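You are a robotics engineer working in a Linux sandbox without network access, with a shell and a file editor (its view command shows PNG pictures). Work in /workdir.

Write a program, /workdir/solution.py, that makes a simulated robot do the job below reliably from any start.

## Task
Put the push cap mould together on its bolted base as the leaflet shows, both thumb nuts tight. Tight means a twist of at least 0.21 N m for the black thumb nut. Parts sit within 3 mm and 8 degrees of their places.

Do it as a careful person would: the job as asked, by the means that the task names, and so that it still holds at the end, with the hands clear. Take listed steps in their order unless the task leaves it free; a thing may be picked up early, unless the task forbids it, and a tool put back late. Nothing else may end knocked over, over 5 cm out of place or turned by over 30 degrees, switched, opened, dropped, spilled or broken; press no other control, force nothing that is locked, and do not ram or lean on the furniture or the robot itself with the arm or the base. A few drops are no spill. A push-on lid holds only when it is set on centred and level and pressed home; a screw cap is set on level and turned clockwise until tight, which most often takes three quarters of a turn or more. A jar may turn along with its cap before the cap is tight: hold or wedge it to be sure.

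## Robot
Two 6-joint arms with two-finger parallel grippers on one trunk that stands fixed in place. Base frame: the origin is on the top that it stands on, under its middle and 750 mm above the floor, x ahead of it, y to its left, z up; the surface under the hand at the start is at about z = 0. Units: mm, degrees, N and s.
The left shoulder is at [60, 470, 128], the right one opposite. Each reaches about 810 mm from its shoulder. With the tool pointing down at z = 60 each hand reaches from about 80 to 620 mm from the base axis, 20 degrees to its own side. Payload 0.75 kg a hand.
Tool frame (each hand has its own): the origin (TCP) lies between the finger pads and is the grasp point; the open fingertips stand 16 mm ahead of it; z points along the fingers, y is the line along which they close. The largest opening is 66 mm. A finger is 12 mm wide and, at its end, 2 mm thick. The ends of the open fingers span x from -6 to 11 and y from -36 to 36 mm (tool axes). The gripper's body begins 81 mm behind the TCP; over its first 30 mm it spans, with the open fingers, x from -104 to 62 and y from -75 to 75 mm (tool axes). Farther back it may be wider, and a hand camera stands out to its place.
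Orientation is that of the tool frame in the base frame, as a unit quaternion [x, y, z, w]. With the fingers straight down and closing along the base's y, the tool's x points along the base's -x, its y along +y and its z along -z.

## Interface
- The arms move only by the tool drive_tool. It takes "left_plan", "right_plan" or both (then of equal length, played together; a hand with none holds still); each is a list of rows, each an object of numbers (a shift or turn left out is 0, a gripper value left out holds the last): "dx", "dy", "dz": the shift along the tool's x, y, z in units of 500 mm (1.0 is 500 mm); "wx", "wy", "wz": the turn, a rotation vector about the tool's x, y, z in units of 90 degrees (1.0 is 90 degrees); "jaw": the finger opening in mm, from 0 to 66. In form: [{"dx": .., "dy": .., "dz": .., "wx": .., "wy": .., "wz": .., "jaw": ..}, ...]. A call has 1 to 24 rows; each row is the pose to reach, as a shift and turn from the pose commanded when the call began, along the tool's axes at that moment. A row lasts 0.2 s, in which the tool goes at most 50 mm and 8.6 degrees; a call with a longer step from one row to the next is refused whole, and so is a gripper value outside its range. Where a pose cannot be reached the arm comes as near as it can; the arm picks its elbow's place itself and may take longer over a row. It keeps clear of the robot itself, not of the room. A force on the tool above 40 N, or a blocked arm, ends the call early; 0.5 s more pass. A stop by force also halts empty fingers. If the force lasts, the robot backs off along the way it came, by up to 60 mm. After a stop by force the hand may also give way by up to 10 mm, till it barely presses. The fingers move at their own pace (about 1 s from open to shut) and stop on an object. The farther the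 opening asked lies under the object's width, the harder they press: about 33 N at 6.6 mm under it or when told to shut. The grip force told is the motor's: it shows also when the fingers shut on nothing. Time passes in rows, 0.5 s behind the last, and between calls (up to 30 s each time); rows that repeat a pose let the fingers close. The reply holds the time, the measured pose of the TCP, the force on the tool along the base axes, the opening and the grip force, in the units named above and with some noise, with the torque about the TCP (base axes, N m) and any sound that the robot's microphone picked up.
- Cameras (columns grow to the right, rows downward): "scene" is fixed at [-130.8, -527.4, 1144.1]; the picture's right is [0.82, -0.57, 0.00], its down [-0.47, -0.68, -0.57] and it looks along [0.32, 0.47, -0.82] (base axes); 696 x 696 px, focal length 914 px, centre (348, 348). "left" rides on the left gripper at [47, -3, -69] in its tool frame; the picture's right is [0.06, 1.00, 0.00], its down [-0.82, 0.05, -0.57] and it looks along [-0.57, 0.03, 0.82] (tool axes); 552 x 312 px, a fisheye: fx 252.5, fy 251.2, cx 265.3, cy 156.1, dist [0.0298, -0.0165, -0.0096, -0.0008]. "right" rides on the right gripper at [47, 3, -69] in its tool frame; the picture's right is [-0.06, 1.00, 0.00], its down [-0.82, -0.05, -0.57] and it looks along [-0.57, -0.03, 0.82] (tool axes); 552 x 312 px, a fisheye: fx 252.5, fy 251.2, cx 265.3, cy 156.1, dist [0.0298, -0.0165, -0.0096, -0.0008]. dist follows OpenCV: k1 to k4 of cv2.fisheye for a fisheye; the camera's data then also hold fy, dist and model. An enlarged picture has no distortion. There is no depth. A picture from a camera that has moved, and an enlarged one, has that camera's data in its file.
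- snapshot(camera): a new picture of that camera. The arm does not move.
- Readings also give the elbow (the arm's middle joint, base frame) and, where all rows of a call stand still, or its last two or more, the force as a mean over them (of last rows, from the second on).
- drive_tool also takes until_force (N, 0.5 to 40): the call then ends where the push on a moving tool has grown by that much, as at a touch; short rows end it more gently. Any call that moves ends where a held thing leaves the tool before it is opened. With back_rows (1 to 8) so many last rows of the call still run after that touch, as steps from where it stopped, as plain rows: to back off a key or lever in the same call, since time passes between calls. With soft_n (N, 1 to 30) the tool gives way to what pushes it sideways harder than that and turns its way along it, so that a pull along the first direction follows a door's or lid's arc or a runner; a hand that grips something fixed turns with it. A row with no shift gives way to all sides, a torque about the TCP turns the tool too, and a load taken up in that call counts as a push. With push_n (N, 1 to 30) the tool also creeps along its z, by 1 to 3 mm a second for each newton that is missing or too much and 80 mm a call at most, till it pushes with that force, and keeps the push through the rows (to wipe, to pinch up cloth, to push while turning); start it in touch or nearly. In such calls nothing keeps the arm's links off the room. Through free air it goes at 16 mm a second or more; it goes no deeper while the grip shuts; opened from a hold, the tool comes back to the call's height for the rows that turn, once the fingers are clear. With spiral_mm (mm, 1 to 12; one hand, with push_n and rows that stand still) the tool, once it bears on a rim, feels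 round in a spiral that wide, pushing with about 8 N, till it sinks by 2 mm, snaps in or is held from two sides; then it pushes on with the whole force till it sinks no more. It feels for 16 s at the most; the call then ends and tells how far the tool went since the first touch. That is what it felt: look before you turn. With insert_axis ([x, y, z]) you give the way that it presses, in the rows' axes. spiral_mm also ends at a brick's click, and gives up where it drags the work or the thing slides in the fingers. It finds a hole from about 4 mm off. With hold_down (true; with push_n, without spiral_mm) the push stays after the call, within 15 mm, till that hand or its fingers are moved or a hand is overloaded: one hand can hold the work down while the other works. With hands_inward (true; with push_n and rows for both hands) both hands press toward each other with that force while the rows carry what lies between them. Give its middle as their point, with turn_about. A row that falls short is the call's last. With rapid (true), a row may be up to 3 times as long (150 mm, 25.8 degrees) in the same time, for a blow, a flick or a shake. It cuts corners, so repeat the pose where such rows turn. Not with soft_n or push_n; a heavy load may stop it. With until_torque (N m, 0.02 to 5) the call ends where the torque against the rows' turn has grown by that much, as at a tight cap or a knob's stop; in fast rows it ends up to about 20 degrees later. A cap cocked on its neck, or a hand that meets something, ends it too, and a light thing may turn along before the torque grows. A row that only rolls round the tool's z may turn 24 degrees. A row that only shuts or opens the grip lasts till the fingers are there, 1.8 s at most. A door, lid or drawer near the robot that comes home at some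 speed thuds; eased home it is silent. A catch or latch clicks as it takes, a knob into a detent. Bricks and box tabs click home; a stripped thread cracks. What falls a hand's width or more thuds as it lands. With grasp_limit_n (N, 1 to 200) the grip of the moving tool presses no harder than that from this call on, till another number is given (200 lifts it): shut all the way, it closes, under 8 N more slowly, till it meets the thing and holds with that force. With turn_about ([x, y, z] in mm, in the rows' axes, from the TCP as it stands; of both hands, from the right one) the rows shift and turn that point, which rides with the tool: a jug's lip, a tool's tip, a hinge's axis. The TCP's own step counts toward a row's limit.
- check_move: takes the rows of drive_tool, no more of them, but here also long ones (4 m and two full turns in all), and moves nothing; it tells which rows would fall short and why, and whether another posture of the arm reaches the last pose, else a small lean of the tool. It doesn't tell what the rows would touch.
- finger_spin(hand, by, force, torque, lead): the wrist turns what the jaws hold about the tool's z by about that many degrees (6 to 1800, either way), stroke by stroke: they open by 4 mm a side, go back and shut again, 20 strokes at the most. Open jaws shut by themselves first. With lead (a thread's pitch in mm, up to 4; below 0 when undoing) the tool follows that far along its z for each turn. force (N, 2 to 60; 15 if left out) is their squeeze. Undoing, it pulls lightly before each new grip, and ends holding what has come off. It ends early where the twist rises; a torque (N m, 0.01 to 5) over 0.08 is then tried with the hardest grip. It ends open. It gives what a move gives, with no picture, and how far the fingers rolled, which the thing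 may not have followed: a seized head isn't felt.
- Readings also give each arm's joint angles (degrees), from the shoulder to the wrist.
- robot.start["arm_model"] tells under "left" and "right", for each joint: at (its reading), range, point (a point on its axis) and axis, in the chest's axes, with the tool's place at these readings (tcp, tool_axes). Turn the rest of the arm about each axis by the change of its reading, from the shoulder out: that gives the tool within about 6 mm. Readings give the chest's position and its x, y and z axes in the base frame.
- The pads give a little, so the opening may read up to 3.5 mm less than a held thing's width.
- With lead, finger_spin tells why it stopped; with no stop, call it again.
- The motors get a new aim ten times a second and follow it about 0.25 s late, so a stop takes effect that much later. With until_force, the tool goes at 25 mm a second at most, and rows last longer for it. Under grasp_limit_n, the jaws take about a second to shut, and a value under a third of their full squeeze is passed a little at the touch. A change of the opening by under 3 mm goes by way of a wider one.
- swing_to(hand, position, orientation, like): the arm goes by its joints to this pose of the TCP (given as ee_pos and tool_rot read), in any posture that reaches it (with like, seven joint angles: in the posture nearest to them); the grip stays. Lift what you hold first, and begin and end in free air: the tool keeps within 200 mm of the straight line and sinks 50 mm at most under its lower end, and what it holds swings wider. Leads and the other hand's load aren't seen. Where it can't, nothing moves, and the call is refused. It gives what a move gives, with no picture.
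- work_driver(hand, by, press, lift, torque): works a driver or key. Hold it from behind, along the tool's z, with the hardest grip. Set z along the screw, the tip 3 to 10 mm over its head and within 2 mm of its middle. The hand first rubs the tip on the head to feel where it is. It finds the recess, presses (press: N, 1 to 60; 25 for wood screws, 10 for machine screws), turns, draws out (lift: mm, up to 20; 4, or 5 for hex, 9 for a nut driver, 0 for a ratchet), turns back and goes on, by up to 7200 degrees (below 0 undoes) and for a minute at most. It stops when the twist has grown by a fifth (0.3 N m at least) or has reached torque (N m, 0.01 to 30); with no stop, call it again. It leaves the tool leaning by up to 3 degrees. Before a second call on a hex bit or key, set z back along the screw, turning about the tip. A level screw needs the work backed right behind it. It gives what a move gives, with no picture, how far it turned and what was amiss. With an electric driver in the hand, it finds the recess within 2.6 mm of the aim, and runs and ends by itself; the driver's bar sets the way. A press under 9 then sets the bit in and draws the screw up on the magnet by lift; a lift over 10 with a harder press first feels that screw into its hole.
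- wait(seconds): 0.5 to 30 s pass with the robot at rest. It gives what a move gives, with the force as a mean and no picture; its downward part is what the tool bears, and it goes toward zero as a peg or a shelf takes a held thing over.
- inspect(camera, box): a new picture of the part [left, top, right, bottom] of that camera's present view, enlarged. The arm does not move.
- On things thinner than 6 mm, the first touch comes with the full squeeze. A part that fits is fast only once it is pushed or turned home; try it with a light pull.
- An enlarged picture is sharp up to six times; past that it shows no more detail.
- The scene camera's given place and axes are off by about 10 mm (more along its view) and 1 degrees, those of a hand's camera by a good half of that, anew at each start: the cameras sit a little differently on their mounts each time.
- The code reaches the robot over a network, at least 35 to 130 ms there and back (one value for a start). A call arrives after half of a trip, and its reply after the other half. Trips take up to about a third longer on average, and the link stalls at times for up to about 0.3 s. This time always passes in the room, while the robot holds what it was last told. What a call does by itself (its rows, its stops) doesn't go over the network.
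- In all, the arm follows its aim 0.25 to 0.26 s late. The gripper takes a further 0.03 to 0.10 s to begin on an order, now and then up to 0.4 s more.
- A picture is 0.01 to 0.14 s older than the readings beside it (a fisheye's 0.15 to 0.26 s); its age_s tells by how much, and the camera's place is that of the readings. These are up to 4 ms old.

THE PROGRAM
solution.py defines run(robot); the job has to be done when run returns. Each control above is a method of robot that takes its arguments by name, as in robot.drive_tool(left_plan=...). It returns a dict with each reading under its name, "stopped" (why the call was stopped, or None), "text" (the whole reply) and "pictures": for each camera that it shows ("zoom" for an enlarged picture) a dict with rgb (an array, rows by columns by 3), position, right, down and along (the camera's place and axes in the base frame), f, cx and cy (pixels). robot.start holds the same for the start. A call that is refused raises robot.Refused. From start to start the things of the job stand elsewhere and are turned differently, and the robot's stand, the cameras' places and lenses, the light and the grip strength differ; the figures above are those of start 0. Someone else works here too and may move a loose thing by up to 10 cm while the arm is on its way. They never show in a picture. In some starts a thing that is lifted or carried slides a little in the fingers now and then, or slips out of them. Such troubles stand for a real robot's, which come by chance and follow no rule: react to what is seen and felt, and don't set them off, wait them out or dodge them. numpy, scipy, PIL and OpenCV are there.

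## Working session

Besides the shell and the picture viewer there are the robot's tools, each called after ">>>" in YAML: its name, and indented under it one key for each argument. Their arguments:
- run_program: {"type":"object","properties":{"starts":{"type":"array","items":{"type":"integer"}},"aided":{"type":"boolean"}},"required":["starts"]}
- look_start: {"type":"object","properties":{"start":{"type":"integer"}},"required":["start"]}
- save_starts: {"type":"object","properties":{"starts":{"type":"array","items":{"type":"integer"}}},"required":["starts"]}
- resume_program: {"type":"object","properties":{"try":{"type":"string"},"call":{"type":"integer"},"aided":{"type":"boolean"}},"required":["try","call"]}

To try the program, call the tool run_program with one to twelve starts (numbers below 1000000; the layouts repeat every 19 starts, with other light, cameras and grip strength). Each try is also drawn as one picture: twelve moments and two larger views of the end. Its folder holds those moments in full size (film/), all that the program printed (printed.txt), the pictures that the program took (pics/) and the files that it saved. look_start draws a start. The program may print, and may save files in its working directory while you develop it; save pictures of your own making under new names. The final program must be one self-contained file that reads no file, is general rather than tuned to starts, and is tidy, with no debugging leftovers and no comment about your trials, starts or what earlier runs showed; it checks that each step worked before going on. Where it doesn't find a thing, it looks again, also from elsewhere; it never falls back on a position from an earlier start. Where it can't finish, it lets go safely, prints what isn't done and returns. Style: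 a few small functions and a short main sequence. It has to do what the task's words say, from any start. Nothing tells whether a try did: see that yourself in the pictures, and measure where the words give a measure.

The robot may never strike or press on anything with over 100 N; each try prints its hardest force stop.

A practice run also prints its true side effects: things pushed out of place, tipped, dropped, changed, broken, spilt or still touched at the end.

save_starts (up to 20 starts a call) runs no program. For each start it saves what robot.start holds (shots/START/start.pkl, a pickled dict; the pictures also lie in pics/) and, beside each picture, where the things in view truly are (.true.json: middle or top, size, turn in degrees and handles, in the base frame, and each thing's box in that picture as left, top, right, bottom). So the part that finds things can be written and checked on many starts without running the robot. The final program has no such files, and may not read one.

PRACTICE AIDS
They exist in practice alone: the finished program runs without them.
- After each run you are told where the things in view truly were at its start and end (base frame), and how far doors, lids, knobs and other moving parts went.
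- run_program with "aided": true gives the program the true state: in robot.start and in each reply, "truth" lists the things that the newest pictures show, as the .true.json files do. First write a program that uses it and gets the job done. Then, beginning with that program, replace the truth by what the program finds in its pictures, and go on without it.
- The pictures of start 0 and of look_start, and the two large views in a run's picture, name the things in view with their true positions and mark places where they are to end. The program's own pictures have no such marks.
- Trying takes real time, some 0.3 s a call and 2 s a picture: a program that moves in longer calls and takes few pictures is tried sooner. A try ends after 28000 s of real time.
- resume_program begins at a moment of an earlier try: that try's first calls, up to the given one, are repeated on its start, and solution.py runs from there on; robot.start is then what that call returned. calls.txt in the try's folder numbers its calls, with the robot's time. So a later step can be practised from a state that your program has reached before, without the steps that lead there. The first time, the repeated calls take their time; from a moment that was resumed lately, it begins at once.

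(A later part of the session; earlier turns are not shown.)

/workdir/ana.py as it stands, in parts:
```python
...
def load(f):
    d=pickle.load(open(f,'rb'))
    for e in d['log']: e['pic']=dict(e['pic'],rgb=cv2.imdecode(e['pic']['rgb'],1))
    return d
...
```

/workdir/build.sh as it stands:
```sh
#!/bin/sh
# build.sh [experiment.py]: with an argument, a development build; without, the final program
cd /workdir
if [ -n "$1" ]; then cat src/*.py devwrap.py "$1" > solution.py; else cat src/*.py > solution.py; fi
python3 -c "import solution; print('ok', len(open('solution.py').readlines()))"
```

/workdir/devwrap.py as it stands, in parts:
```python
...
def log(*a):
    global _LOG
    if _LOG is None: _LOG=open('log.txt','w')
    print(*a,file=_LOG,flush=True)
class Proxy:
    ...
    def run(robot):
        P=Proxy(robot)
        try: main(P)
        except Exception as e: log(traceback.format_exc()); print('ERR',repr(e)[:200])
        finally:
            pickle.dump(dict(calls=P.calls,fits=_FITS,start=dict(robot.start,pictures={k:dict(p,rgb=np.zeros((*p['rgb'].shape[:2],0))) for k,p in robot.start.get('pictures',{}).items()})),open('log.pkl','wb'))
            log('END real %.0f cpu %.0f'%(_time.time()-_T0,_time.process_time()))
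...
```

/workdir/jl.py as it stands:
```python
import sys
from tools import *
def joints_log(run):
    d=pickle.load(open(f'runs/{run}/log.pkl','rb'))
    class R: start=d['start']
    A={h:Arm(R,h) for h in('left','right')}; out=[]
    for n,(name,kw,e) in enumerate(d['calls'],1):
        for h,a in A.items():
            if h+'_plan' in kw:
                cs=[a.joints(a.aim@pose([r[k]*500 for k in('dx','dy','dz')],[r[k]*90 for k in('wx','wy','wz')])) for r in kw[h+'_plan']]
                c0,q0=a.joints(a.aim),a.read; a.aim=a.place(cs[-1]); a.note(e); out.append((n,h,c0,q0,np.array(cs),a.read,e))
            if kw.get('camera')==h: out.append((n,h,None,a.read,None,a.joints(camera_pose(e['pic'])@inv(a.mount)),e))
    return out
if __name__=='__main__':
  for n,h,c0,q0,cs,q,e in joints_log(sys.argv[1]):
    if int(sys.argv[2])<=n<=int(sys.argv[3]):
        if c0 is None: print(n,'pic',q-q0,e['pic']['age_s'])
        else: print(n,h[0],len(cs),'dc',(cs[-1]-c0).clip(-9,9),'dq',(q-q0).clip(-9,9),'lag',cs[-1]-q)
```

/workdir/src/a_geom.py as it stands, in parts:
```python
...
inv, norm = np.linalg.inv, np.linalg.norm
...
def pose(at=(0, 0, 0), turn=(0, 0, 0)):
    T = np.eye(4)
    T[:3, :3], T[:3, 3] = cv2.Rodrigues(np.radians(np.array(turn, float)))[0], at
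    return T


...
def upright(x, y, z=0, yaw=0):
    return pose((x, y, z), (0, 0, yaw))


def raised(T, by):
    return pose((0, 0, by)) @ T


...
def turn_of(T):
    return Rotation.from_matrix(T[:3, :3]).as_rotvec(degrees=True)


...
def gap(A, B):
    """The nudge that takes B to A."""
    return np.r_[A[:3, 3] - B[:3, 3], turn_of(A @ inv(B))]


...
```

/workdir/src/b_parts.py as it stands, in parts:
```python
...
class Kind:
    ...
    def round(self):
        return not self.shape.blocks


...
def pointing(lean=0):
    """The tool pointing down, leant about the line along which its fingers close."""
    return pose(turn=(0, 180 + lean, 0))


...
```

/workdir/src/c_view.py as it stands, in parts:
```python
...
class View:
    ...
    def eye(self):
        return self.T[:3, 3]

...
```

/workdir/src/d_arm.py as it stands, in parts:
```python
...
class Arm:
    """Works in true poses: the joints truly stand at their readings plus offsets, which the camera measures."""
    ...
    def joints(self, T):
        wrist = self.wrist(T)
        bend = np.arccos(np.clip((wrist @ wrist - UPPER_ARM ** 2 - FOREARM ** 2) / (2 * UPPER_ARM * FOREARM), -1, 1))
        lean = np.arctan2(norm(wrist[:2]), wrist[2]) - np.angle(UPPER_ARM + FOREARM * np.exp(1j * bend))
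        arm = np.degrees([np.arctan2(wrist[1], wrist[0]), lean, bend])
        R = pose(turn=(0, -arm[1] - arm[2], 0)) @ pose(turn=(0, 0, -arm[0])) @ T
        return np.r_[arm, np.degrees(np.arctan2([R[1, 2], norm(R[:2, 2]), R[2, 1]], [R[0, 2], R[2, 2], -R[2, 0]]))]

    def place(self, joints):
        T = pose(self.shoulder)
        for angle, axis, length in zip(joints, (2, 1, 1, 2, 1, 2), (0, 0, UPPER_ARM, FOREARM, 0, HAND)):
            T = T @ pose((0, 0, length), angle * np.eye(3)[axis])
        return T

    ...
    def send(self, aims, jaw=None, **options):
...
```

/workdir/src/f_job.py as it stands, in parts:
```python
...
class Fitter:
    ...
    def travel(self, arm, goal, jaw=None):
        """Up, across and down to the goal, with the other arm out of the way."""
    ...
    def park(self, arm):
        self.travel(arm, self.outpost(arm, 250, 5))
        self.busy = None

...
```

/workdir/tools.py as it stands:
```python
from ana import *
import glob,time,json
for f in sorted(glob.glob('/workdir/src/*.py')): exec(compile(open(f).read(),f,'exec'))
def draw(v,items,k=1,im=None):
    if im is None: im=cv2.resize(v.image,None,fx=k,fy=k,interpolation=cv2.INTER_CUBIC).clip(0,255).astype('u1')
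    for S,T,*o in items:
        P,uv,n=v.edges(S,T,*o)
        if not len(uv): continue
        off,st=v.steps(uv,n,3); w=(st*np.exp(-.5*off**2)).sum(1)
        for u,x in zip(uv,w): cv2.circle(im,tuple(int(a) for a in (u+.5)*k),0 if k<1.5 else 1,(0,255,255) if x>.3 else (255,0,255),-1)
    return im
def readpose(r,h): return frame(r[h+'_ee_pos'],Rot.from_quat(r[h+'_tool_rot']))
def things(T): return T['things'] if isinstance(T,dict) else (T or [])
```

View /workdir/v/a.jpg

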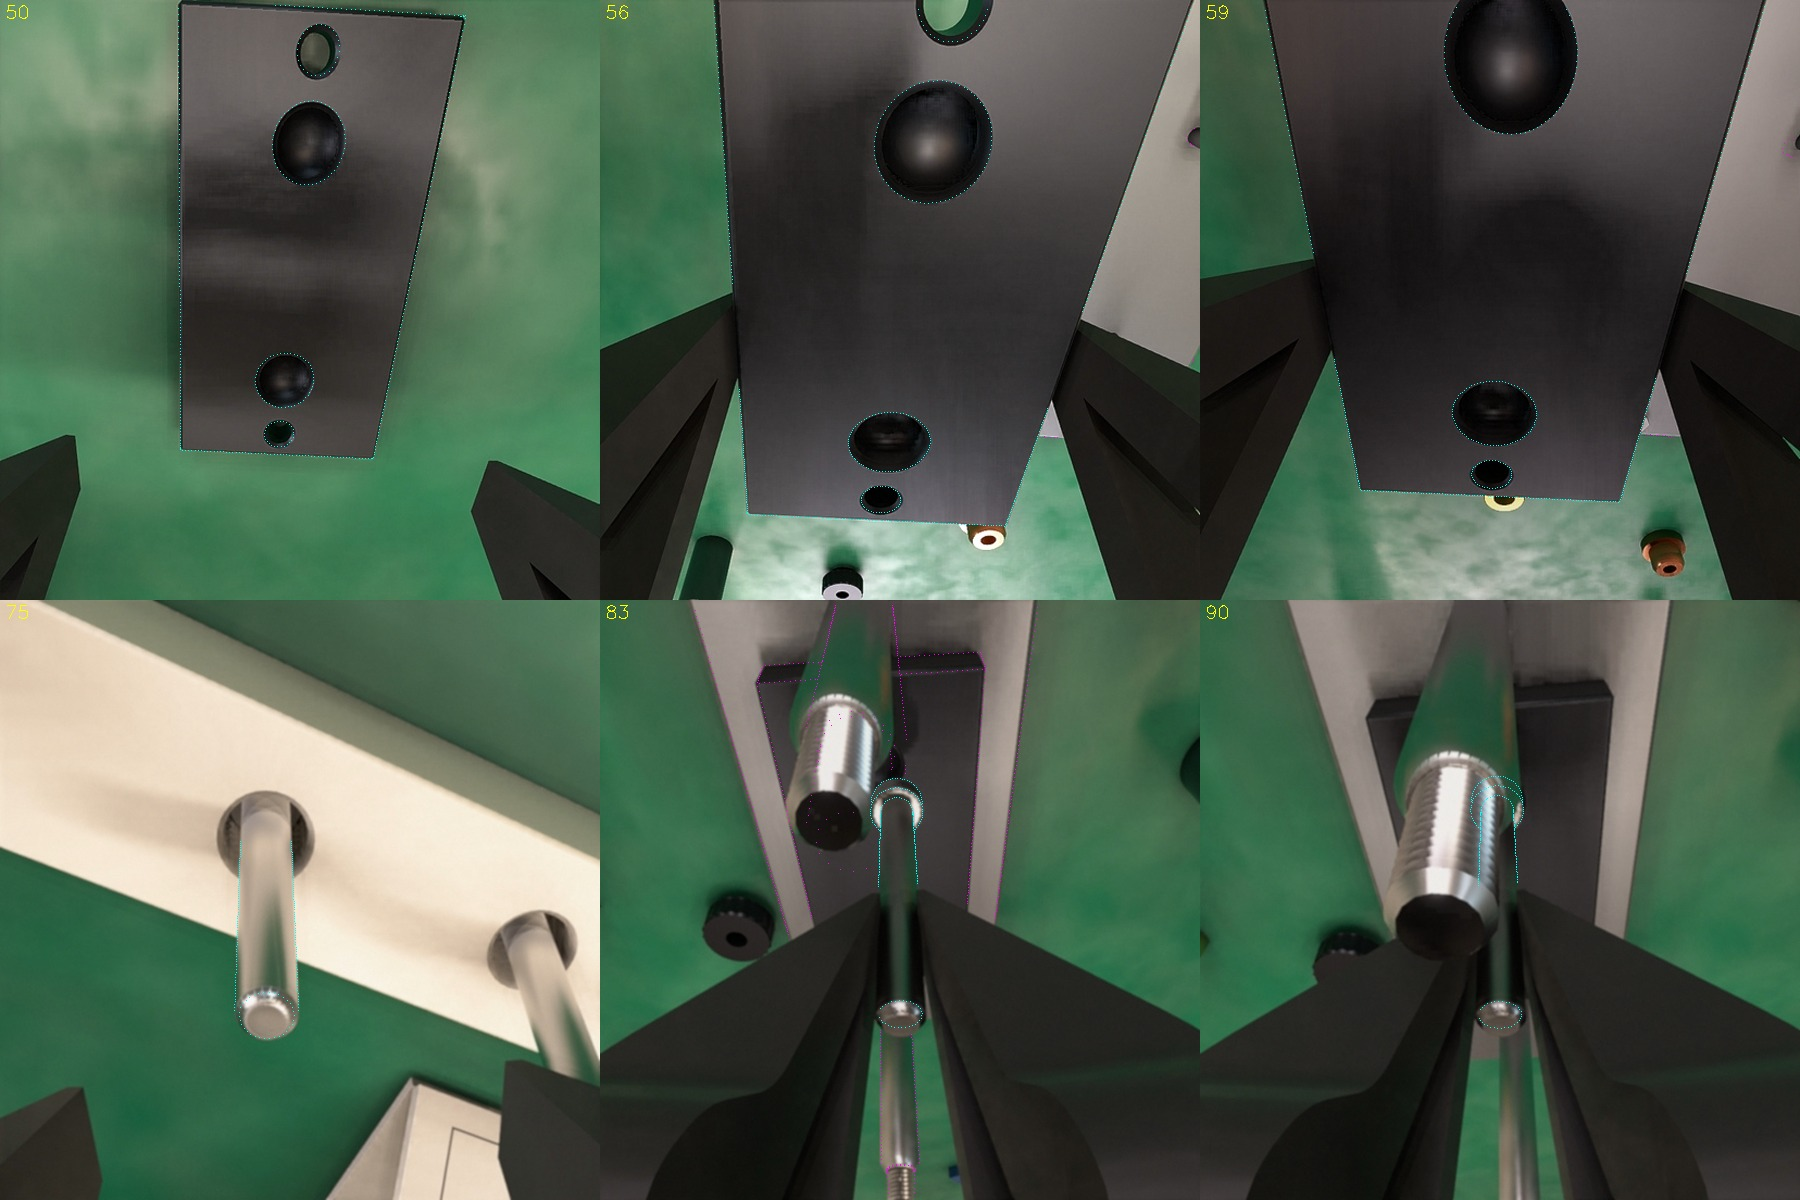

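```bash
cd /workdir && cat > t12.py <<'E'
from jl import *
for run in('010_start7','010_start2'):
  L=joints_log(run); d=pickle.load(open(f'runs/{run}/log.pkl','rb'))
  class R: start=d['start']
  for h in('left','right'):
    a=Arm(R,h); X=[]
    for n,hh,c0,q0,cs,q,e in L:
        if hh!=h or c0 is None or 10<e[h+'_opening']<60 and e[h+'_grip_force']>5: continue
        T=a.place(q); J=np.array([gap(a.place(q+dd),T)*100 for dd in np.eye(6)/100])
        tau=J[:,:3]@e[h+'_contact_force']*57.3/1000+J[:,3:]@e[h+'_torque']
        dq=cs[-1]-(cs[-2] if len(cs)>1 else c0)
        X.append(np.c_[cs[-1]-q,tau,-J[:,2]*57.3,dq])
        if run[-1]=='7' and n>73: print(n,'lag',cs[-1]-q,'tau',tau)
    X=np.array(X)
    for j in range(6):
        A=np.c_[X[:,j,1],X[:,j,2]/100*(j in(1,2)),np.ones(len(X))]; co=np.linalg.lstsq(A,X[:,j,0],rcond=None)[0]; print(run,h,j,co,(A@co-X[:,j,0]).std().round(2))
E
python3 t12.py
```

```text
010_start7 left 0 [-0.66  0.    0.18] 0.27
010_start7 left 1 [-0.07 -0.14  0.09] 0.53
010_start7 left 2 [-0.17 -0.26  0.16] 0.19
010_start7 left 3 [-0.17  0.   -0.03] 0.1
010_start7 left 4 [0.05 0.   0.02] 0.22
010_start7 left 5 [-2.53  0.    0.18] 0.23
74 lag [ 0.2  -0.24 -0.62 -0.05  0.36  0.22] tau [ 0.21 -1.5  -1.29  0.01 -0.24 -0.07]
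76 lag [-0.26 -0.46 -0.43 -0.02 -0.42  0.15] tau [ 0.38 -0.2   0.8   0.12  0.74 -0.06]
77 lag [-0.26 -0.24 -0.33 -0.01 -0.28  0.15] tau [-0.05 -1.5  -1.31 -0.16 -0.28 -0.1 ]
78 lag [-0.27 -0.4  -0.18  0.13 -0.08 -0.16] tau [ 0.02 -1.82 -1.35 -0.15 -0.2  -0.15]
79 lag [-0.25 -1.27 -0.1   0.22 -0.2  -0.42] tau [ 0.09 -0.38 -1.49  0.04 -0.97  0.01]
80 lag [-0.22 -1.26 -0.14 -0.01 -0.34 -0.28] tau [ 0.63  0.08 -0.64  0.25 -0.56  0.1 ]
81 lag [-0.08 -1.88 -0.97  0.09 -0.2  -0.54] tau [-0.11  2.38  1.28  0.21 -0.06  0.19]
82 lag [-0.02 -0.22 -0.51  0.23 -0.07 -0.44] tau [-0.24 -1.83 -1.3  -0.02 -0.23  0.11]
84 lag [ 0.31 -0.25 -0.66 -0.09  0.34  0.44] tau [-0.01 -1.98 -1.57  0.05 -0.37 -0.09]
85 lag [ 0.33 -0.67 -1.17 -0.07  0.19  0.37] tau [-0.22  1.58  3.75 -0.27  2.49 -0.12]
86 lag [ 0.37 -1.74 -0.06 -0.16 -0.12  0.49] tau [-0.13 -0.7  -2.83 -0.09 -2.16 -0.12]
87 lag [ 0.32 -1.95 -0.28  0.03  0.03  0.41] tau [-0.51 -0.98 -4.26 -0.12 -3.16 -0.12]
88 lag [ 0.22 -2.03 -0.3   0.31  0.03  0.29] tau [-0.39  0.66 -2.53 -0.1  -2.53 -0.13]
89 lag [-0.22 -2.1  -0.29  0.32 -0.22 -0.39] tau [ 0.52  1.02 -1.08  0.24 -1.45  0.02]
010_start7 right 0 [-0.72  0.   -0.01] 0.23
010_start7 right 1 [-0.15 -0.22  0.06] 0.59
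010_start7 right 2 [-0.14 -0.39  0.67] 0.28
010_start7 right 3 [0.14 0.   0.02] 0.12
010_start7 right 4 [ 0.01  0.   -0.03] 0.22
010_start7 right 5 [-2.82  0.   -0.08] 0.17
010_start2 left 0 [-0.22  0.   -0.02] 0.19
010_start2 left 1 [ 0.13 -0.29  0.71] 0.46
010_start2 left 2 [-0.17 -0.97  2.07] 0.24
010_start2 left 3 [-0.19  0.    0.06] 0.21
010_start2 left 4 [0.01 0.   0.1 ] 0.19
010_start2 left 5 [-2.53  0.    0.02] 0.24
010_start2 right 0 [-0.54  0.    0.04] 0.27
010_start2 right 1 [ 0.52 -0.32  0.5 ] 0.31
010_start2 right 2 [-0.18 -3.76 10.47] 0.35
010_start2 right 3 [ 0.07  0.   -0.05] 0.09
010_start2 right 4 [0.03 0.   0.1 ] 0.18
010_start2 right 5 [-3.12  0.   -0.02] 0.26
```

```bash
cd /workdir && cat > x2.py <<'E'
@guarded
def run(robot):
    f=Fitter(robot); a=f.arms[1]; f.park(f.arms[0])
    f.travel(a,upright(305,-10,170,60)@pointing())
    for k in range(5): a.send([a.aim])
    for k in range(2): a.send([a.aim]*5)
    for j,st in((4,.12),(3,.1),(1,.3),(2,.2),(0,.1)):
        for s in [1]*7+[-1]*10:
            a.send([a.place(a.joints(a.aim)+np.eye(6)[j]*st*s)])
E
./build.sh x2.py
```

```text
ok 1033
```

>>> run_program:
  starts: [7]
  aided: true

```text
start 7: the program ran to its end; ended at 80 s after 94 calls; force stops 0; side effects: none; picture: runs/011_start7/film.png
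truly, at the start (base frame, mm): black ejector plate middle [151.0, 218.0, 6.0], turned 154.0 degrees; blue retainer plate middle [219.0, 382.0, 5.0], turned -148.0 degrees; silver core plate middle [439.0, 265.0, 8.0], turned 90.0 degrees; gold cavity plate middle [464.0, 11.0, 10.0], turned -82.0 degrees; ejector pin middle [480.0, -150.0, 39.0], turned -90.0 degrees; red buffer middle [470.0, 380.0, 11.0], turned 30.0 degrees; grey spacer middle [192.0, 41.0, 22.0], turned -179.0 degrees; copper core middle [222.0, -21.0, 11.0], turned 93.0 degrees; brass guide bush middle [207.0, -101.0, 13.0], turned -93.0 degrees; ejector pin middle [480.0, -200.0, 39.0], turned -90.0 degrees; red buffer middle [545.0, 313.0, 11.0], turned 21.0 degrees; grey spacer middle [458.0, -357.0, 22.0], turned 25.0 degrees; copper core middle [325.0, -168.0, 11.0], turned 91.0 degrees; brass guide bush middle [341.0, -271.0, 13.0], turned -56.0 degrees; steel sprue bush middle [394.0, -201.0, 16.0], turned 39.0 degrees; black thumb nut middle [368.0, 96.0, 8.0], turned -88.0 degrees
truly, at the end (base frame, mm): black ejector plate middle [151.0, 218.0, 6.0], turned 154.0 degrees; blue retainer plate middle [219.0, 382.0, 5.0], turned -148.0 degrees; silver core plate middle [439.0, 265.0, 8.0], turned 90.0 degrees; gold cavity plate middle [464.0, 11.0, 10.0], turned -82.0 degrees; ejector pin middle [480.0, -150.0, 39.0], turned -90.0 degrees; red buffer middle [470.0, 380.0, 11.0], turned 30.0 degrees; grey spacer middle [192.0, 41.0, 22.0], turned -179.0 degrees; copper core middle [222.0, -21.0, 11.0], turned 93.0 degrees; brass guide bush middle [207.0, -101.0, 13.0], turned -93.0 degrees; ejector pin middle [480.0, -200.0, 39.0], turned -90.0 degrees; red buffer middle [545.0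, 313.0, 11.0], turned 21.0 degrees; grey spacer middle [458.0, -357.0, 22.0], turned 25.0 degrees; copper core middle [325.0, -168.0, 11.0], turned 91.0 degrees; brass guide bush middle [341.0, -271.0, 13.0], turned -56.0 degrees; steel sprue bush middle [394.0, -201.0, 16.0], turned 39.0 degrees; black thumb nut middle [368.0, 96.0, 8.0], turned -88.0 degrees
```

```bash
cd /workdir && cat > t13.py <<'E'
from jl import *
for n,h,c0,q0,cs,q,e in joints_log(sys.argv[1]):
    if h=='right': j=abs(cs[-1]-c0).argmax(); print(n,j,'%.2f'%(cs[-1]-c0)[j],' '.join('%.1f'%x for x in np.delete(e['right_joint angles'],2)),'|',' '.join('%.2f'%x for x in cs[-1]-q))
E
python3 t13.py 011_start7
```

```text
2 5 -48.54 62.1 35.4 48.8 -0.2 95.9 2.5 | 0.03 -0.21 -1.34 0.09 -0.03 -0.86
3 0 0.00 62.1 35.4 48.7 -0.2 95.9 2.4 | 0.01 -0.18 -1.38 0.16 0.08 -0.78
4 0 0.00 62.1 35.4 48.7 -0.2 95.9 2.4 | 0.00 -0.20 -1.33 0.16 0.05 -0.78
5 0 0.00 62.1 35.4 48.7 -0.2 95.9 2.4 | -0.00 -0.23 -1.28 0.16 0.03 -0.79
6 0 0.00 62.1 35.5 48.6 -0.2 95.9 2.4 | -0.01 -0.26 -1.21 0.16 -0.01 -0.79
7 0 0.00 62.1 35.5 48.6 -0.2 95.9 2.4 | 0.02 -0.08 -1.55 0.12 0.31 -0.77
8 0 0.00 62.1 35.5 48.6 -0.2 95.9 2.4 | 0.02 -0.14 -1.43 0.12 0.26 -0.77
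9 0 0.00 62.1 35.5 48.5 -0.2 95.9 2.4 | 0.01 -0.20 -1.34 0.12 0.22 -0.78
10 4 0.12 62.1 35.5 48.5 -0.2 95.9 2.4 | 0.01 -0.20 -1.34 0.12 0.34 -0.78
11 4 0.12 62.1 35.9 47.8 -0.2 96.5 2.4 | 0.04 -0.64 -0.60 0.03 -0.19 -0.60
12 4 0.12 62.1 36.0 47.8 -0.2 96.5 2.3 | 0.04 -0.67 -0.55 0.03 -0.09 -0.60
13 4 0.12 62.1 36.0 47.8 -0.2 96.5 2.3 | 0.03 -0.69 -0.51 0.03 0.01 -0.61
14 4 0.12 62.1 36.0 47.8 -0.2 96.5 2.2 | 0.03 -0.69 -0.53 0.03 0.15 -0.61
15 4 0.12 62.1 36.0 47.8 -0.2 96.5 2.2 | 0.03 -0.69 -0.56 0.03 0.29 -0.61
16 4 0.12 62.1 36.0 47.9 -0.2 96.5 2.2 | -0.03 -0.60 -0.81 0.13 0.52 -0.66
17 4 -0.12 62.1 36.0 47.9 -0.2 96.5 2.2 | -0.00 -0.70 -0.65 0.07 0.24 -0.54
18 4 -0.12 62.1 36.0 47.9 -0.2 96.5 2.2 | -0.00 -0.70 -0.65 0.07 0.12 -0.54
19 4 -0.12 62.1 36.0 47.8 -0.1 96.6 2.0 | -0.02 -0.68 -0.58 0.07 -0.08 -0.30
20 4 -0.12 62.1 36.0 47.8 -0.1 96.6 2.0 | -0.02 -0.80 -0.37 0.01 -0.39 -0.30
21 4 -0.12 62.1 36.2 47.7 -0.1 96.6 2.0 | 0.01 -0.90 -0.48 0.01 -0.31 -0.28
22 4 -0.12 62.1 36.2 47.6 -0.1 96.7 2.0 | -0.00 -0.89 -0.48 0.01 -0.44 -0.29
23 4 -0.12 62.1 36.2 47.8 -0.1 95.8 1.9 | -0.02 -0.88 -0.65 0.02 0.28 -0.31
24 4 -0.12 62.1 36.2 48.0 -0.1 95.6 2.0 | -0.03 -0.83 -0.98 0.02 0.43 -0.32
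25 4 -0.12 62.1 36.2 48.0 -0.1 95.6 1.9 | -0.03 -0.83 -0.98 0.02 0.31 -0.32
26 4 -0.12 62.1 36.2 47.9 -0.1 95.9 1.9 | 0.03 -0.85 -0.73 -0.04 -0.13 -0.27
27 3 0.10 62.1 36.2 47.8 -0.1 95.9 1.9 | 0.02 -0.88 -0.69 0.06 -0.15 -0.27
28 3 0.10 62.1 36.2 47.8 -0.1 95.9 2.0 | 0.02 -0.88 -0.66 0.16 -0.17 -0.27
29 3 0.10 62.1 36.2 48.1 0.1 95.2 1.8 | -0.03 -0.96 -0.81 0.09 0.43 -0.18
30 3 0.10 62.1 36.2 48.1 0.1 95.6 1.8 | -0.03 -0.95 -0.83 0.20 0.03 -0.18
31 3 0.10 62.1 36.2 48.1 0.1 95.5 1.8 | -0.02 -0.88 -0.94 0.27 0.22 -0.18
32 3 0.10 62.1 36.2 48.1 0.1 95.5 1.8 | -0.02 -0.88 -0.94 0.37 0.22 -0.18
33 3 0.10 62.1 36.2 48.1 0.1 95.5 1.8 | -0.02 -0.88 -0.94 0.47 0.22 -0.18
34 3 -0.10 62.1 36.2 48.1 0.1 95.5 1.8 | -0.02 -0.88 -0.94 0.37 0.22 -0.18
35 3 -0.10 62.1 36.2 48.1 0.1 95.5 1.8 | -0.05 -0.80 -1.07 0.33 0.38 -0.20
36 3 -0.10 62.1 36.2 48.1 0.1 95.4 1.8 | -0.04 -0.92 -0.85 0.23 0.28 -0.19
37 3 -0.10 62.1 36.2 48.1 0.1 95.4 1.8 | -0.04 -0.95 -0.80 0.13 0.26 -0.19
38 3 -0.10 62.1 36.2 48.1 0.1 95.4 1.8 | -0.04 -0.92 -0.85 0.03 0.28 -0.19
39 3 -0.10 62.1 36.2 48.1 0.1 95.4 1.8 | -0.03 -0.78 -1.08 -0.11 0.53 -0.18
40 3 -0.10 62.1 36.2 48.1 0.1 95.4 1.8 | -0.02 -0.76 -1.13 -0.21 0.55 -0.18
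41 3 -0.10 62.1 36.2 48.3 -0.1 95.1 1.8 | -0.03 -1.00 -0.94 -0.11 0.48 -0.16
42 3 -0.10 62.1 36.2 48.3 -0.1 95.1 1.8 | -0.03 -1.00 -0.94 -0.21 0.48 -0.16
43 3 -0.10 62.1 36.2 48.1 -0.5 95.8 1.8 | -0.03 -1.00 -0.68 0.05 -0.27 -0.13
44 1 0.30 62.1 36.2 48.0 -0.5 95.7 1.8 | -0.05 -0.60 -0.83 0.08 0.02 -0.14
45 1 0.30 62.1 36.3 48.0 -0.4 95.4 1.8 | -0.01 -0.28 -0.94 0.00 0.43 -0.11
46 1 0.30 62.1 36.4 48.0 -0.4 95.2 1.8 | -0.01 -0.19 -0.82 0.00 0.52 -0.11
47 1 0.30 62.1 36.9 48.0 -0.3 95.6 1.8 | -0.06 -0.35 -0.83 0.03 0.17 -0.16
48 1 0.30 62.1 37.3 48.0 -0.5 95.8 1.8 | 0.01 -0.44 -0.89 0.08 0.05 -0.09
49 1 0.30 62.1 37.5 48.0 -0.5 95.6 1.8 | -0.05 -0.38 -0.74 0.17 0.07 -0.15
50 1 0.30 62.1 38.1 47.9 -0.4 95.9 1.8 | -0.04 -0.69 -0.69 0.10 -0.13 -0.15
51 1 -0.30 62.1 38.1 47.7 -0.6 96.0 1.8 | -0.02 -1.06 -0.37 0.26 -0.34 -0.11
52 1 -0.30 62.1 38.1 47.7 -0.4 95.8 1.8 | -0.02 -1.42 -0.28 -0.03 -0.19 -0.13
53 1 -0.30 62.1 38.1 47.7 -0.4 95.6 1.8 | -0.03 -1.63 -0.42 -0.01 0.11 -0.14
54 1 -0.30 62.1 38.1 47.7 -0.4 95.8 1.8 | -0.04 -1.89 -0.47 0.03 -0.04 -0.15
55 1 -0.30 62.1 38.1 47.6 -0.4 96.0 1.8 | 0.00 -2.16 -0.47 -0.09 -0.26 -0.11
56 1 -0.30 62.1 37.7 47.6 -0.4 95.7 1.8 | -0.02 -2.12 -0.31 0.08 -0.05 -0.12
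57 1 -0.30 62.1 37.6 47.6 -0.5 96.1 1.8 | -0.06 -2.41 -0.17 0.09 -0.61 -0.16
58 1 -0.30 62.1 37.3 47.5 -0.5 96.1 1.8 | -0.01 -2.35 -0.22 0.08 -0.51 -0.11
59 1 -0.30 62.2 36.9 47.5 -0.6 96.1 1.8 | -0.02 -2.12 -0.38 0.19 -0.27 -0.10
60 1 -0.30 62.2 36.4 47.5 -0.4 95.8 1.8 | -0.06 -2.06 -0.22 0.04 -0.16 -0.16
61 2 0.20 62.2 36.4 47.5 -0.4 95.9 1.8 | -0.04 -2.07 0.04 -0.02 -0.32 -0.15
62 2 0.20 62.2 36.4 47.6 -0.4 95.8 1.8 | -0.06 -2.00 0.08 0.04 -0.13 -0.16
63 2 0.20 62.2 36.0 48.7 -0.4 95.1 1.8 | -0.05 -1.57 -0.80 0.04 0.52 -0.16
64 2 0.20 62.2 35.9 48.7 -0.6 95.5 1.8 | -0.06 -1.50 -0.77 0.21 0.25 -0.14
65 2 0.20 62.2 35.9 49.0 -0.4 95.3 1.8 | -0.08 -1.55 -0.70 -0.01 0.29 -0.19
66 2 0.20 62.2 35.9 49.0 -0.6 95.8 1.8 | -0.06 -1.51 -0.55 0.20 -0.23 -0.15
67 2 0.20 62.2 35.9 49.0 -0.6 95.8 1.8 | -0.06 -1.52 -0.30 0.20 -0.27 -0.15
68 2 -0.20 62.2 35.9 49.0 -0.6 95.9 1.8 | -0.06 -1.45 -0.59 0.20 -0.24 -0.15
69 2 -0.20 62.2 35.9 48.9 -0.6 95.9 1.8 | -0.04 -1.45 -0.75 0.16 -0.13 -0.13
70 2 -0.20 62.2 35.9 48.7 -0.6 95.9 1.8 | -0.06 -1.40 -0.82 0.19 -0.05 -0.15
71 2 -0.20 62.2 35.9 48.2 -0.6 96.2 1.8 | -0.03 -1.47 -0.37 0.15 -0.47 -0.11
72 2 -0.20 62.2 35.9 48.2 -0.6 95.7 1.8 | -0.05 -1.41 -0.66 0.20 0.06 -0.13
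73 2 -0.20 62.2 35.9 47.9 -0.6 96.0 1.8 | -0.06 -1.45 -0.51 0.20 -0.25 -0.14
74 2 -0.20 62.2 35.9 47.0 -0.6 96.6 1.8 | -0.05 -1.35 0.04 0.19 -0.69 -0.12
75 2 -0.20 62.2 35.9 47.2 -0.4 95.8 1.8 | -0.09 -1.45 -0.21 0.08 -0.07 -0.18
76 2 -0.20 62.2 35.8 47.3 -0.4 95.9 1.8 | -0.07 -1.46 -0.41 0.05 -0.31 -0.16
77 2 -0.20 62.2 35.8 46.8 -0.4 96.3 1.8 | -0.06 -1.40 -0.24 0.02 -0.58 -0.16
78 0 0.10 62.2 35.8 46.8 -0.5 96.3 1.8 | 0.05 -1.42 -0.18 0.02 -0.61 -0.15
79 0 0.10 62.2 35.8 46.8 -0.5 96.1 1.8 | 0.14 -1.39 -0.24 0.04 -0.33 -0.15
80 0 0.10 62.2 35.8 46.8 -0.5 96.0 1.8 | 0.25 -1.51 -0.01 0.04 -0.44 -0.15
81 0 0.10 62.2 35.8 47.0 -0.2 95.6 1.8 | 0.27 -1.43 -0.37 -0.09 0.06 -0.08
82 0 0.10 62.4 35.8 47.0 -0.4 95.6 1.8 | 0.23 -1.43 -0.40 0.07 0.13 -0.11
83 0 0.10 62.4 35.8 47.1 -0.4 95.5 1.8 | 0.26 -1.41 -0.41 0.07 0.11 -0.12
84 0 0.10 62.5 35.8 47.1 -0.4 95.5 1.8 | 0.29 -1.44 -0.37 0.07 0.10 -0.09
85 0 -0.10 62.5 35.8 47.1 -0.4 95.5 1.8 | 0.18 -1.43 -0.39 0.07 0.11 -0.10
86 0 -0.10 62.5 35.8 47.1 -0.4 95.6 1.8 | 0.09 -1.40 -0.44 0.07 0.13 -0.09
87 0 -0.10 62.5 35.8 47.1 -0.4 95.6 1.8 | -0.02 -1.36 -0.49 0.07 0.14 -0.10
88 0 -0.10 62.5 35.8 47.1 -0.4 95.6 1.8 | -0.12 -1.36 -0.49 0.07 0.14 -0.10
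89 0 -0.10 62.5 35.7 47.1 -0.4 95.7 1.8 | -0.20 -1.36 -0.47 0.01 0.03 -0.08
90 0 -0.10 62.5 35.7 47.3 -0.4 95.5 1.6 | -0.29 -1.27 -0.83 0.01 0.29 0.02
91 0 -0.10 62.4 35.7 47.3 -0.4 95.8 1.6 | -0.28 -1.32 -0.61 -0.02 -0.12 0.03
92 0 -0.10 62.4 35.7 47.3 -0.4 95.6 1.6 | -0.40 -1.23 -0.84 0.00 0.26 0.01
93 0 -0.10 62.3 35.7 47.3 -0.4 95.6 1.6 | -0.35 -1.28 -0.70 0.00 0.18 0.06
94 0 -0.10 62.2 35.7 47.5 -0.4 95.5 1.6 | -0.42 -1.40 -0.62 0.04 0.05 0.04
```

```bash
cd /workdir && cat > t13.py <<'E'
from jl import *
d=pickle.load(open(f'runs/{sys.argv[1]}/log.pkl','rb'))
class R: start=d['start']
a=Arm(R,'right')
for n,h,c0,q0,cs,q,e in joints_log(sys.argv[1]):
    if h=='right' and (8<n<53 or 60<n<78):
        q=np.delete(e['right_joint angles'],2)+(0,11.19,-11.17,0,-.06,.04)
        T=a.place(q); J=np.array([gap(a.place(q+dd),T)*100 for dd in np.eye(6)/100])
        t1=J[:,:3]@e[h+'_contact_force']*57.3/1000; t2=J[:,3:]@e[h+'_torque']
        print(n,' '.join('%.1f'%x for x in (cs[-1]-q)[1:]),'|',' '.join('%.1f'%x for x in t1[1:3]),'|',' '.join('%d'%round(100*x) for x in t2[3:]))
E
python3 t13.py 011_start7
```

```text
9 -0.2 -1.3 0.1 0.2 -0.7 | 1.1 2.7 | 3 10 10
10 -0.2 -1.3 0.1 0.3 -0.7 | 0.9 2.7 | 3 9 11
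11 -0.6 -0.6 0.1 -0.2 -0.7 | 2.0 4.5 | 0 -12 12
12 -0.7 -0.6 0.1 -0.1 -0.6 | -0.3 0.3 | 0 12 12
13 -0.7 -0.6 0.1 0.0 -0.6 | -0.6 0.2 | 4 13 10
14 -0.7 -0.6 0.1 0.2 -0.5 | 0.2 0.9 | -2 -12 11
15 -0.7 -0.6 0.1 0.3 -0.5 | -0.3 0.8 | -1 -11 13
16 -0.7 -0.7 0.1 0.4 -0.5 | -1.4 -2.4 | 0 3 12
17 -0.7 -0.7 0.1 0.3 -0.5 | -0.1 0.3 | 2 -5 8
18 -0.7 -0.7 0.1 0.2 -0.5 | 0.3 0.4 | 2 -5 12
19 -0.7 -0.6 -0.0 -0.1 -0.3 | -0.5 0.4 | -9 14 11
20 -0.7 -0.6 -0.0 -0.2 -0.3 | 1.3 3.6 | -9 -13 12
21 -0.9 -0.5 -0.0 -0.3 -0.3 | 1.9 4.4 | -7 -9 9
22 -0.9 -0.4 -0.0 -0.5 -0.3 | 2.1 4.0 | -9 -10 13
23 -0.9 -0.6 -0.0 0.3 -0.2 | -1.4 -2.9 | 6 11 -1
24 -0.9 -0.8 -0.0 0.3 -0.3 | -1.8 -3.2 | 8 10 -2
25 -0.9 -0.8 -0.0 0.2 -0.2 | 0.2 -0.2 | 4 -10 -1
26 -0.9 -0.7 -0.0 -0.2 -0.2 | 2.2 4.1 | 6 -14 4
27 -0.9 -0.6 0.1 -0.2 -0.2 | 2.1 4.0 | 6 -9 -1
28 -0.9 -0.6 0.2 -0.2 -0.3 | 0.2 0.6 | 5 7 -4
29 -0.9 -0.9 0.1 0.5 -0.1 | -2.0 -3.5 | -9 11 10
30 -0.9 -0.9 0.2 0.1 -0.1 | 2.2 3.3 | -7 -13 -3
31 -0.9 -0.9 0.3 0.2 -0.1 | -0.2 -0.1 | -3 13 -3
32 -0.9 -0.9 0.4 0.2 -0.1 | -0.1 -0.3 | -5 12 -4
33 -0.9 -0.9 0.5 0.2 -0.1 | 0.0 -0.2 | -2 11 -5
34 -0.9 -0.9 0.4 0.2 -0.1 | -0.4 -0.3 | -3 11 -5
35 -0.9 -0.9 0.3 0.2 -0.1 | -0.1 -0.3 | -1 12 -7
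36 -0.9 -0.9 0.2 0.3 -0.1 | -1.1 -2.3 | -1 12 -2
37 -0.9 -0.9 0.1 0.3 -0.1 | 0.1 -0.7 | -1 -7 6
38 -0.9 -0.9 -0.0 0.3 -0.1 | 0.7 0.8 | -3 -6 -1
39 -0.9 -0.9 -0.1 0.3 -0.1 | 0.3 0.7 | -6 -10 -1
40 -0.9 -0.9 -0.2 0.3 -0.1 | -0.4 -1.0 | -11 2 6
41 -0.9 -1.1 -0.1 0.6 -0.1 | -1.3 -3.0 | 6 9 2
42 -0.9 -1.1 -0.2 0.6 -0.1 | -1.0 -2.1 | 4 1 2
43 -0.9 -0.9 0.1 -0.1 -0.1 | 2.6 4.1 | 4 -11 -7
44 -0.6 -0.8 0.1 -0.0 -0.1 | 1.7 4.1 | -6 -11 1
45 -0.4 -0.8 -0.0 0.3 -0.1 | 0.2 1.4 | 1 -4 -2
46 -0.2 -0.8 -0.0 0.5 -0.1 | -1.8 -1.0 | 4 11 -3
47 -0.4 -0.8 -0.1 0.1 -0.1 | 0.0 1.5 | 3 12 -4
48 -0.5 -0.8 0.1 -0.1 -0.1 | 0.6 2.6 | 6 -7 1
49 -0.4 -0.8 0.1 0.1 -0.1 | 0.0 1.1 | 6 14 0
50 -0.7 -0.7 -0.0 -0.2 -0.1 | 1.8 4.2 | -10 -12 0
51 -1.0 -0.5 0.2 -0.3 -0.1 | 0.2 1.3 | 4 11 -3
52 -1.3 -0.5 0.0 -0.1 -0.1 | 0.2 0.6 | -8 0 0
61 -2.0 -0.1 -0.0 -0.2 -0.1 | 0.8 -1.0 | 7 -11 -2
62 -2.0 0.0 -0.0 -0.1 -0.1 | -1.9 -4.9 | 7 14 0
63 -1.6 -0.9 0.0 0.6 -0.1 | -1.1 -4.4 | 6 12 -5
64 -1.5 -0.7 0.2 0.2 -0.1 | -0.4 -2.9 | 8 5 -6
65 -1.5 -0.8 0.0 0.4 -0.1 | -2.1 -4.7 | -5 13 2
66 -1.5 -0.6 0.2 -0.1 -0.1 | 2.0 1.9 | 11 -10 -3
67 -1.5 -0.4 0.2 -0.1 -0.1 | 0.9 0.1 | 4 9 -2
68 -1.5 -0.6 0.2 -0.2 -0.1 | 2.2 2.2 | 7 -11 -5
69 -1.5 -0.7 0.2 -0.2 -0.1 | 0.4 -1.2 | -2 15 -3
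70 -1.5 -0.7 0.2 -0.2 -0.1 | 2.4 2.8 | -8 -11 -3
71 -1.5 -0.4 0.2 -0.5 -0.1 | 2.2 3.1 | -7 -15 -3
72 -1.5 -0.6 0.2 -0.0 -0.1 | -0.1 -0.8 | -8 12 2
73 -1.5 -0.5 0.2 -0.3 -0.1 | 2.6 3.2 | -6 -9 -2
74 -1.5 0.2 0.2 -0.9 -0.1 | 2.2 3.7 | -5 -10 1
75 -1.5 -0.2 -0.0 -0.1 -0.1 | -1.8 -3.8 | 3 8 4
76 -1.4 -0.5 -0.0 -0.2 -0.1 | 1.8 1.7 | 5 -13 2
77 -1.4 -0.2 -0.0 -0.6 -0.1 | 2.1 3.3 | 2 -16 -3
```

```bash
cd /workdir && cat > x2.py <<'E'
@guarded
def run(robot):
    f=Fitter(robot); a=f.arms[1]; f.park(f.arms[0]); rng=np.random.default_rng(0)
    f.travel(a,upright(305,-10,170,62)@pointing())
    for k in range(6): a.send([raised(a.aim,1e-3*(-1)**k)])
    A=a.aim
    for k in range(6): a.send([raised(A,z) for z in(15,30,20,10,3,0)])
    for k in range(6): a.send([raised(A,z*rng.uniform(.8,1.2)) for z in(15,30,20,10,3,0,0,0)])
    for k in range(18): a.send([a.aim@pose((.4,0,0))])
    for k in range(12): a.send([a.aim@pose((0,0,1))])
    for k in range(8): a.send([a.aim@pose((0,0,z)) for z in(1,2,3,3,3)])
E
./build.sh x2.py; cat > t13.py <<'E'
from jl import *
d=pickle.load(open(f'runs/{sys.argv[1]}/log.pkl','rb'))
class R: start=d['start']
a=Arm(R,'right')
for n,h,c0,q0,cs,q,e in joints_log(sys.argv[1]):
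    if h=='right':
        q=np.delete(e['right_joint angles'],2)+(0,11.19,-11.17,0,-.06,.04)
        T=a.place(q); J=np.array([gap(a.place(q+dd),T)*100 for dd in np.eye(6)/100]); D=inv(a.place(cs[-1]))@readpose(e,h)
        t1=J[:,:3]@e[h+'_contact_force']*57.3/1000; t2=J[:,3:]@e[h+'_torque']; p=lambda v,f='%.1f':' '.join(f%x for x in v)
        print(n,p(D[:3,3]),'|',p(turn_of(D)),'|',p((cs[-1]-q)[1:5]),'|',p(t1[1:3]),'|',p(100*t2[3:],'%.0f'))
E
```

```text
ok 1035
```

>>> run_program:
  starts: [7]
  aided: true

```text
start 7: the program ran to its end; ended at 71 s after 58 calls; force stops 0; side effects: none; picture: runs/012_start7/film.png
truly, at the start (base frame, mm): black ejector plate middle [151.0, 218.0, 6.0], turned 154.0 degrees; blue retainer plate middle [219.0, 382.0, 5.0], turned -148.0 degrees; silver core plate middle [439.0, 265.0, 8.0], turned 90.0 degrees; gold cavity plate middle [464.0, 11.0, 10.0], turned -82.0 degrees; ejector pin middle [480.0, -150.0, 39.0], turned -90.0 degrees; red buffer middle [470.0, 380.0, 11.0], turned 30.0 degrees; grey spacer middle [192.0, 41.0, 22.0], turned -179.0 degrees; copper core middle [222.0, -21.0, 11.0], turned 93.0 degrees; brass guide bush middle [207.0, -101.0, 13.0], turned -93.0 degrees; ejector pin middle [480.0, -200.0, 39.0], turned -90.0 degrees; red buffer middle [545.0, 313.0, 11.0], turned 21.0 degrees; grey spacer middle [458.0, -357.0, 22.0], turned 25.0 degrees; copper core middle [325.0, -168.0, 11.0], turned 91.0 degrees; brass guide bush middle [341.0, -271.0, 13.0], turned -56.0 degrees; steel sprue bush middle [394.0, -201.0, 16.0], turned 39.0 degrees; black thumb nut middle [368.0, 96.0, 8.0], turned -88.0 degrees
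truly, at the end (base frame, mm): black ejector plate middle [151.0, 218.0, 6.0], turned 154.0 degrees; blue retainer plate middle [219.0, 382.0, 5.0], turned -148.0 degrees; silver core plate middle [439.0, 265.0, 8.0], turned 90.0 degrees; gold cavity plate middle [464.0, 11.0, 10.0], turned -82.0 degrees; ejector pin middle [480.0, -150.0, 39.0], turned -90.0 degrees; red buffer middle [470.0, 380.0, 11.0], turned 30.0 degrees; grey spacer middle [192.0, 41.0, 22.0], turned -179.0 degrees; copper core middle [222.0, -21.0, 11.0], turned 93.0 degrees; brass guide bush middle [207.0, -101.0, 13.0], turned -93.0 degrees; ejector pin middle [480.0, -200.0, 39.0], turned -90.0 degrees; red buffer middle [545.0, 313.0, 11.0], turned 21.0 degrees; grey spacer middle [458.0, -357.0, 22.0], turned 25.0 degrees; copper core middle [325.0, -168.0, 11.0], turned 91.0 degrees; brass guide bush middle [341.0, -271.0, 13.0], turned -56.0 degrees; steel sprue bush middle [394.0, -201.0, 16.0], turned 39.0 degrees; black thumb nut middle [368.0, 96.0, 8.0], turned -88.0 degrees
```

```bash
cd /workdir && python3 t13.py 012_start7
```

```text
2 3.0 -2.3 8.8 | -0.2 1.5 0.8 | -0.5 -0.9 -0.1 -0.1 | 1.9 4.2 | -7 -11 10
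3 2.5 -2.2 9.2 | -0.2 1.5 0.8 | -0.6 -0.7 -0.1 -0.2 | 2.0 4.3 | -6 -10 11
4 2.7 -2.0 9.1 | -0.1 1.5 0.8 | -0.6 -0.7 -0.1 -0.2 | 2.0 4.3 | -10 -9 13
5 2.6 -2.0 9.0 | -0.1 1.5 0.8 | -0.6 -0.7 -0.1 -0.2 | 2.0 4.2 | -2 -12 9
6 2.5 -2.0 9.0 | -0.1 1.5 0.8 | -0.6 -0.6 -0.1 -0.2 | 1.5 3.7 | -9 -11 14
7 2.5 -1.8 9.1 | -0.1 1.5 0.8 | -0.7 -0.6 -0.1 -0.2 | 1.1 3.4 | -6 -10 11
8 2.4 -1.8 9.0 | -0.1 1.5 0.8 | -0.7 -0.6 -0.1 -0.2 | 1.9 3.7 | -11 -9 13
9 0.7 -1.9 18.8 | -0.2 2.3 0.8 | -1.9 -0.2 -0.2 -0.2 | -1.1 -4.6 | -4 9 14
10 -0.4 -2.2 17.9 | -0.0 2.2 0.6 | -2.0 0.0 0.0 -0.1 | -1.3 -4.4 | 4 11 12
11 -0.4 -2.3 18.9 | 0.2 2.1 0.6 | -2.0 -0.2 0.1 -0.0 | -1.0 -4.2 | 4 13 8
12 -0.9 -2.0 15.7 | 0.1 2.0 0.7 | -2.0 0.4 0.1 -0.3 | -1.6 -4.3 | 4 12 7
13 -1.2 -1.8 17.2 | 0.2 2.1 0.6 | -2.2 0.5 0.1 -0.4 | -1.1 -4.5 | 7 12 7
14 -0.7 -1.7 17.5 | 0.2 2.1 0.6 | -2.1 0.3 0.1 -0.4 | 0.1 -2.6 | 5 8 12
15 -0.7 -1.5 18.7 | 0.2 2.1 0.6 | -2.1 0.1 0.1 -0.1 | -1.4 -4.6 | 5 13 9
16 -0.9 -1.4 18.6 | 0.2 2.1 0.6 | -2.2 0.2 0.1 -0.2 | -1.4 -4.9 | 8 12 6
17 -0.5 -1.2 18.8 | 0.2 2.1 0.6 | -2.0 -0.2 0.1 -0.0 | -1.7 -4.5 | 3 11 3
18 0.1 -1.1 19.5 | 0.1 2.2 0.5 | -1.9 -0.5 0.1 0.1 | -1.4 -4.8 | 3 11 8
19 0.3 -1.0 19.0 | -0.1 2.3 0.3 | -1.8 -0.5 0.0 0.1 | -1.3 -4.5 | -9 11 8
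20 0.3 -1.0 18.7 | -0.1 2.3 0.3 | -1.9 -0.3 0.0 -0.0 | -1.3 -4.8 | -9 12 14
21 0.0 -1.0 18.6 | -0.1 2.3 0.3 | -1.9 -0.1 0.0 -0.1 | -0.9 -4.4 | -7 15 9
22 0.1 -1.0 19.1 | -0.1 2.3 0.3 | -1.9 -0.2 0.0 -0.0 | -1.4 -4.6 | -8 12 13
23 -0.1 -1.0 19.6 | -0.0 2.2 0.3 | -1.9 -0.4 0.0 0.1 | -1.5 -4.9 | -7 13 12
24 -0.1 -0.9 19.4 | -0.0 2.2 0.3 | -1.9 -0.3 0.0 0.1 | -1.5 -4.8 | -2 9 8
25 -0.5 -0.9 19.3 | -0.0 2.2 0.3 | -2.0 -0.1 0.0 -0.0 | -1.5 -4.7 | -6 13 11
26 -0.9 -0.8 19.3 | -0.0 2.2 0.3 | -2.1 0.0 0.0 -0.1 | -0.9 -4.1 | -6 13 6
27 -1.0 -0.8 18.6 | -0.0 2.2 0.3 | -2.2 0.3 0.0 -0.2 | -1.5 -4.3 | -3 7 13
28 -0.5 -0.5 19.0 | -0.0 2.2 0.3 | -2.0 -0.1 0.0 0.0 | -1.3 -4.6 | -5 12 10
29 0.3 -0.5 18.4 | -0.0 2.2 0.3 | -1.8 -0.5 0.0 0.0 | -1.6 -4.8 | -5 12 12
30 0.0 -0.7 19.2 | -0.0 2.2 0.3 | -1.8 -0.4 0.0 0.1 | -1.2 -4.5 | -1 16 8
31 -0.4 -0.6 19.1 | -0.0 2.2 0.3 | -1.9 -0.2 0.0 0.0 | -1.2 -4.5 | -5 12 9
32 -0.8 -0.6 19.0 | -0.0 2.2 0.3 | -2.1 0.0 0.0 -0.1 | -1.3 -4.4 | -5 9 10
33 -0.8 -0.5 19.3 | -0.0 2.2 0.3 | -2.1 0.0 0.0 -0.0 | -1.2 -4.5 | -6 7 6
34 -0.1 -0.6 19.0 | -0.0 2.2 0.3 | -1.8 -0.5 0.0 0.2 | -1.3 -4.5 | -6 11 12
35 -0.4 -0.6 19.0 | -0.0 2.2 0.3 | -1.9 -0.3 0.0 0.1 | -0.9 -4.3 | -5 13 7
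36 -0.3 -0.6 19.0 | -0.0 2.2 0.3 | -1.9 -0.3 0.0 -0.0 | -1.3 -4.7 | -6 13 7
37 0.7 -0.6 17.8 | -0.0 2.2 0.2 | -1.8 -0.5 0.0 0.0 | -1.0 -4.3 | -4 14 6
38 0.8 -0.6 18.6 | -0.0 2.2 0.2 | -1.7 -0.7 0.0 0.1 | -1.4 -4.6 | -6 12 7
39 0.6 -0.6 17.5 | -0.0 2.2 0.2 | -1.7 -0.4 0.0 0.0 | -0.6 -2.8 | -9 11 11
40 -0.0 -0.4 16.8 | 0.0 1.9 0.1 | -1.7 -0.2 0.0 -0.1 | -1.1 -3.7 | -6 15 7
41 0.4 -0.4 18.4 | -0.0 2.2 0.1 | -1.7 -0.5 0.0 0.1 | -1.3 -4.5 | -2 10 7
42 0.4 -0.4 17.4 | -0.0 2.0 0.1 | -1.8 -0.4 0.0 -0.1 | -1.0 -3.2 | -4 15 6
43 0.1 -0.3 16.3 | 0.0 1.9 0.1 | -1.7 -0.1 0.0 -0.1 | -0.7 -3.1 | -5 17 12
44 0.5 -0.4 18.1 | -0.0 2.2 0.1 | -1.7 -0.5 0.0 0.1 | -0.8 -4.2 | -6 15 3
45 0.6 -0.4 17.1 | -0.0 2.0 0.1 | -1.7 -0.3 0.0 -0.1 | -0.3 -2.2 | -4 8 6
46 0.0 -0.1 16.5 | 0.0 1.9 0.1 | -1.7 -0.2 0.0 -0.0 | -1.2 -4.1 | -2 12 4
47 0.1 -0.2 15.8 | 0.0 1.9 0.1 | -1.7 -0.1 0.0 -0.2 | -0.1 -1.9 | -8 -1 6
48 0.8 -0.4 16.7 | -0.0 2.0 0.1 | -1.7 -0.3 0.0 -0.1 | -1.1 -3.5 | -3 8 7
49 0.5 -0.4 15.6 | 0.0 1.9 0.1 | -1.7 -0.0 0.0 -0.2 | -1.4 -3.7 | -5 11 6
50 -0.1 -0.3 15.5 | -0.0 1.8 0.1 | -1.7 -0.0 0.0 -0.1 | -1.4 -3.9 | -4 16 2
51 -0.2 -0.2 15.0 | -0.0 1.8 0.2 | -1.7 0.1 0.0 -0.1 | -1.4 -3.7 | -7 13 4
52 0.4 -0.2 15.6 | 0.0 1.9 0.2 | -1.7 -0.0 0.0 -0.2 | -2.0 -4.5 | -3 11 7
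53 0.1 -0.2 14.2 | 0.0 1.9 0.2 | -1.6 0.2 0.0 -0.3 | -1.1 -3.7 | -1 10 8
54 -0.0 -0.1 13.1 | 0.0 1.7 0.1 | -1.6 0.3 0.0 -0.3 | -1.4 -3.5 | -2 12 4
55 0.6 -0.0 15.5 | 0.0 1.9 0.2 | -1.6 -0.2 0.0 0.0 | -1.2 -3.5 | -7 14 6
56 0.7 -0.3 14.5 | -0.0 1.8 0.2 | -1.6 -0.1 0.0 -0.2 | -1.5 -3.4 | -6 15 6
57 0.6 -0.3 13.6 | 0.0 1.7 0.2 | -1.5 -0.0 0.0 -0.2 | -1.1 -3.4 | -1 11 7
58 1.1 -0.1 14.7 | -0.0 1.8 0.2 | -1.4 -0.3 0.0 0.0 | -1.5 -3.6 | 1 12 5
```

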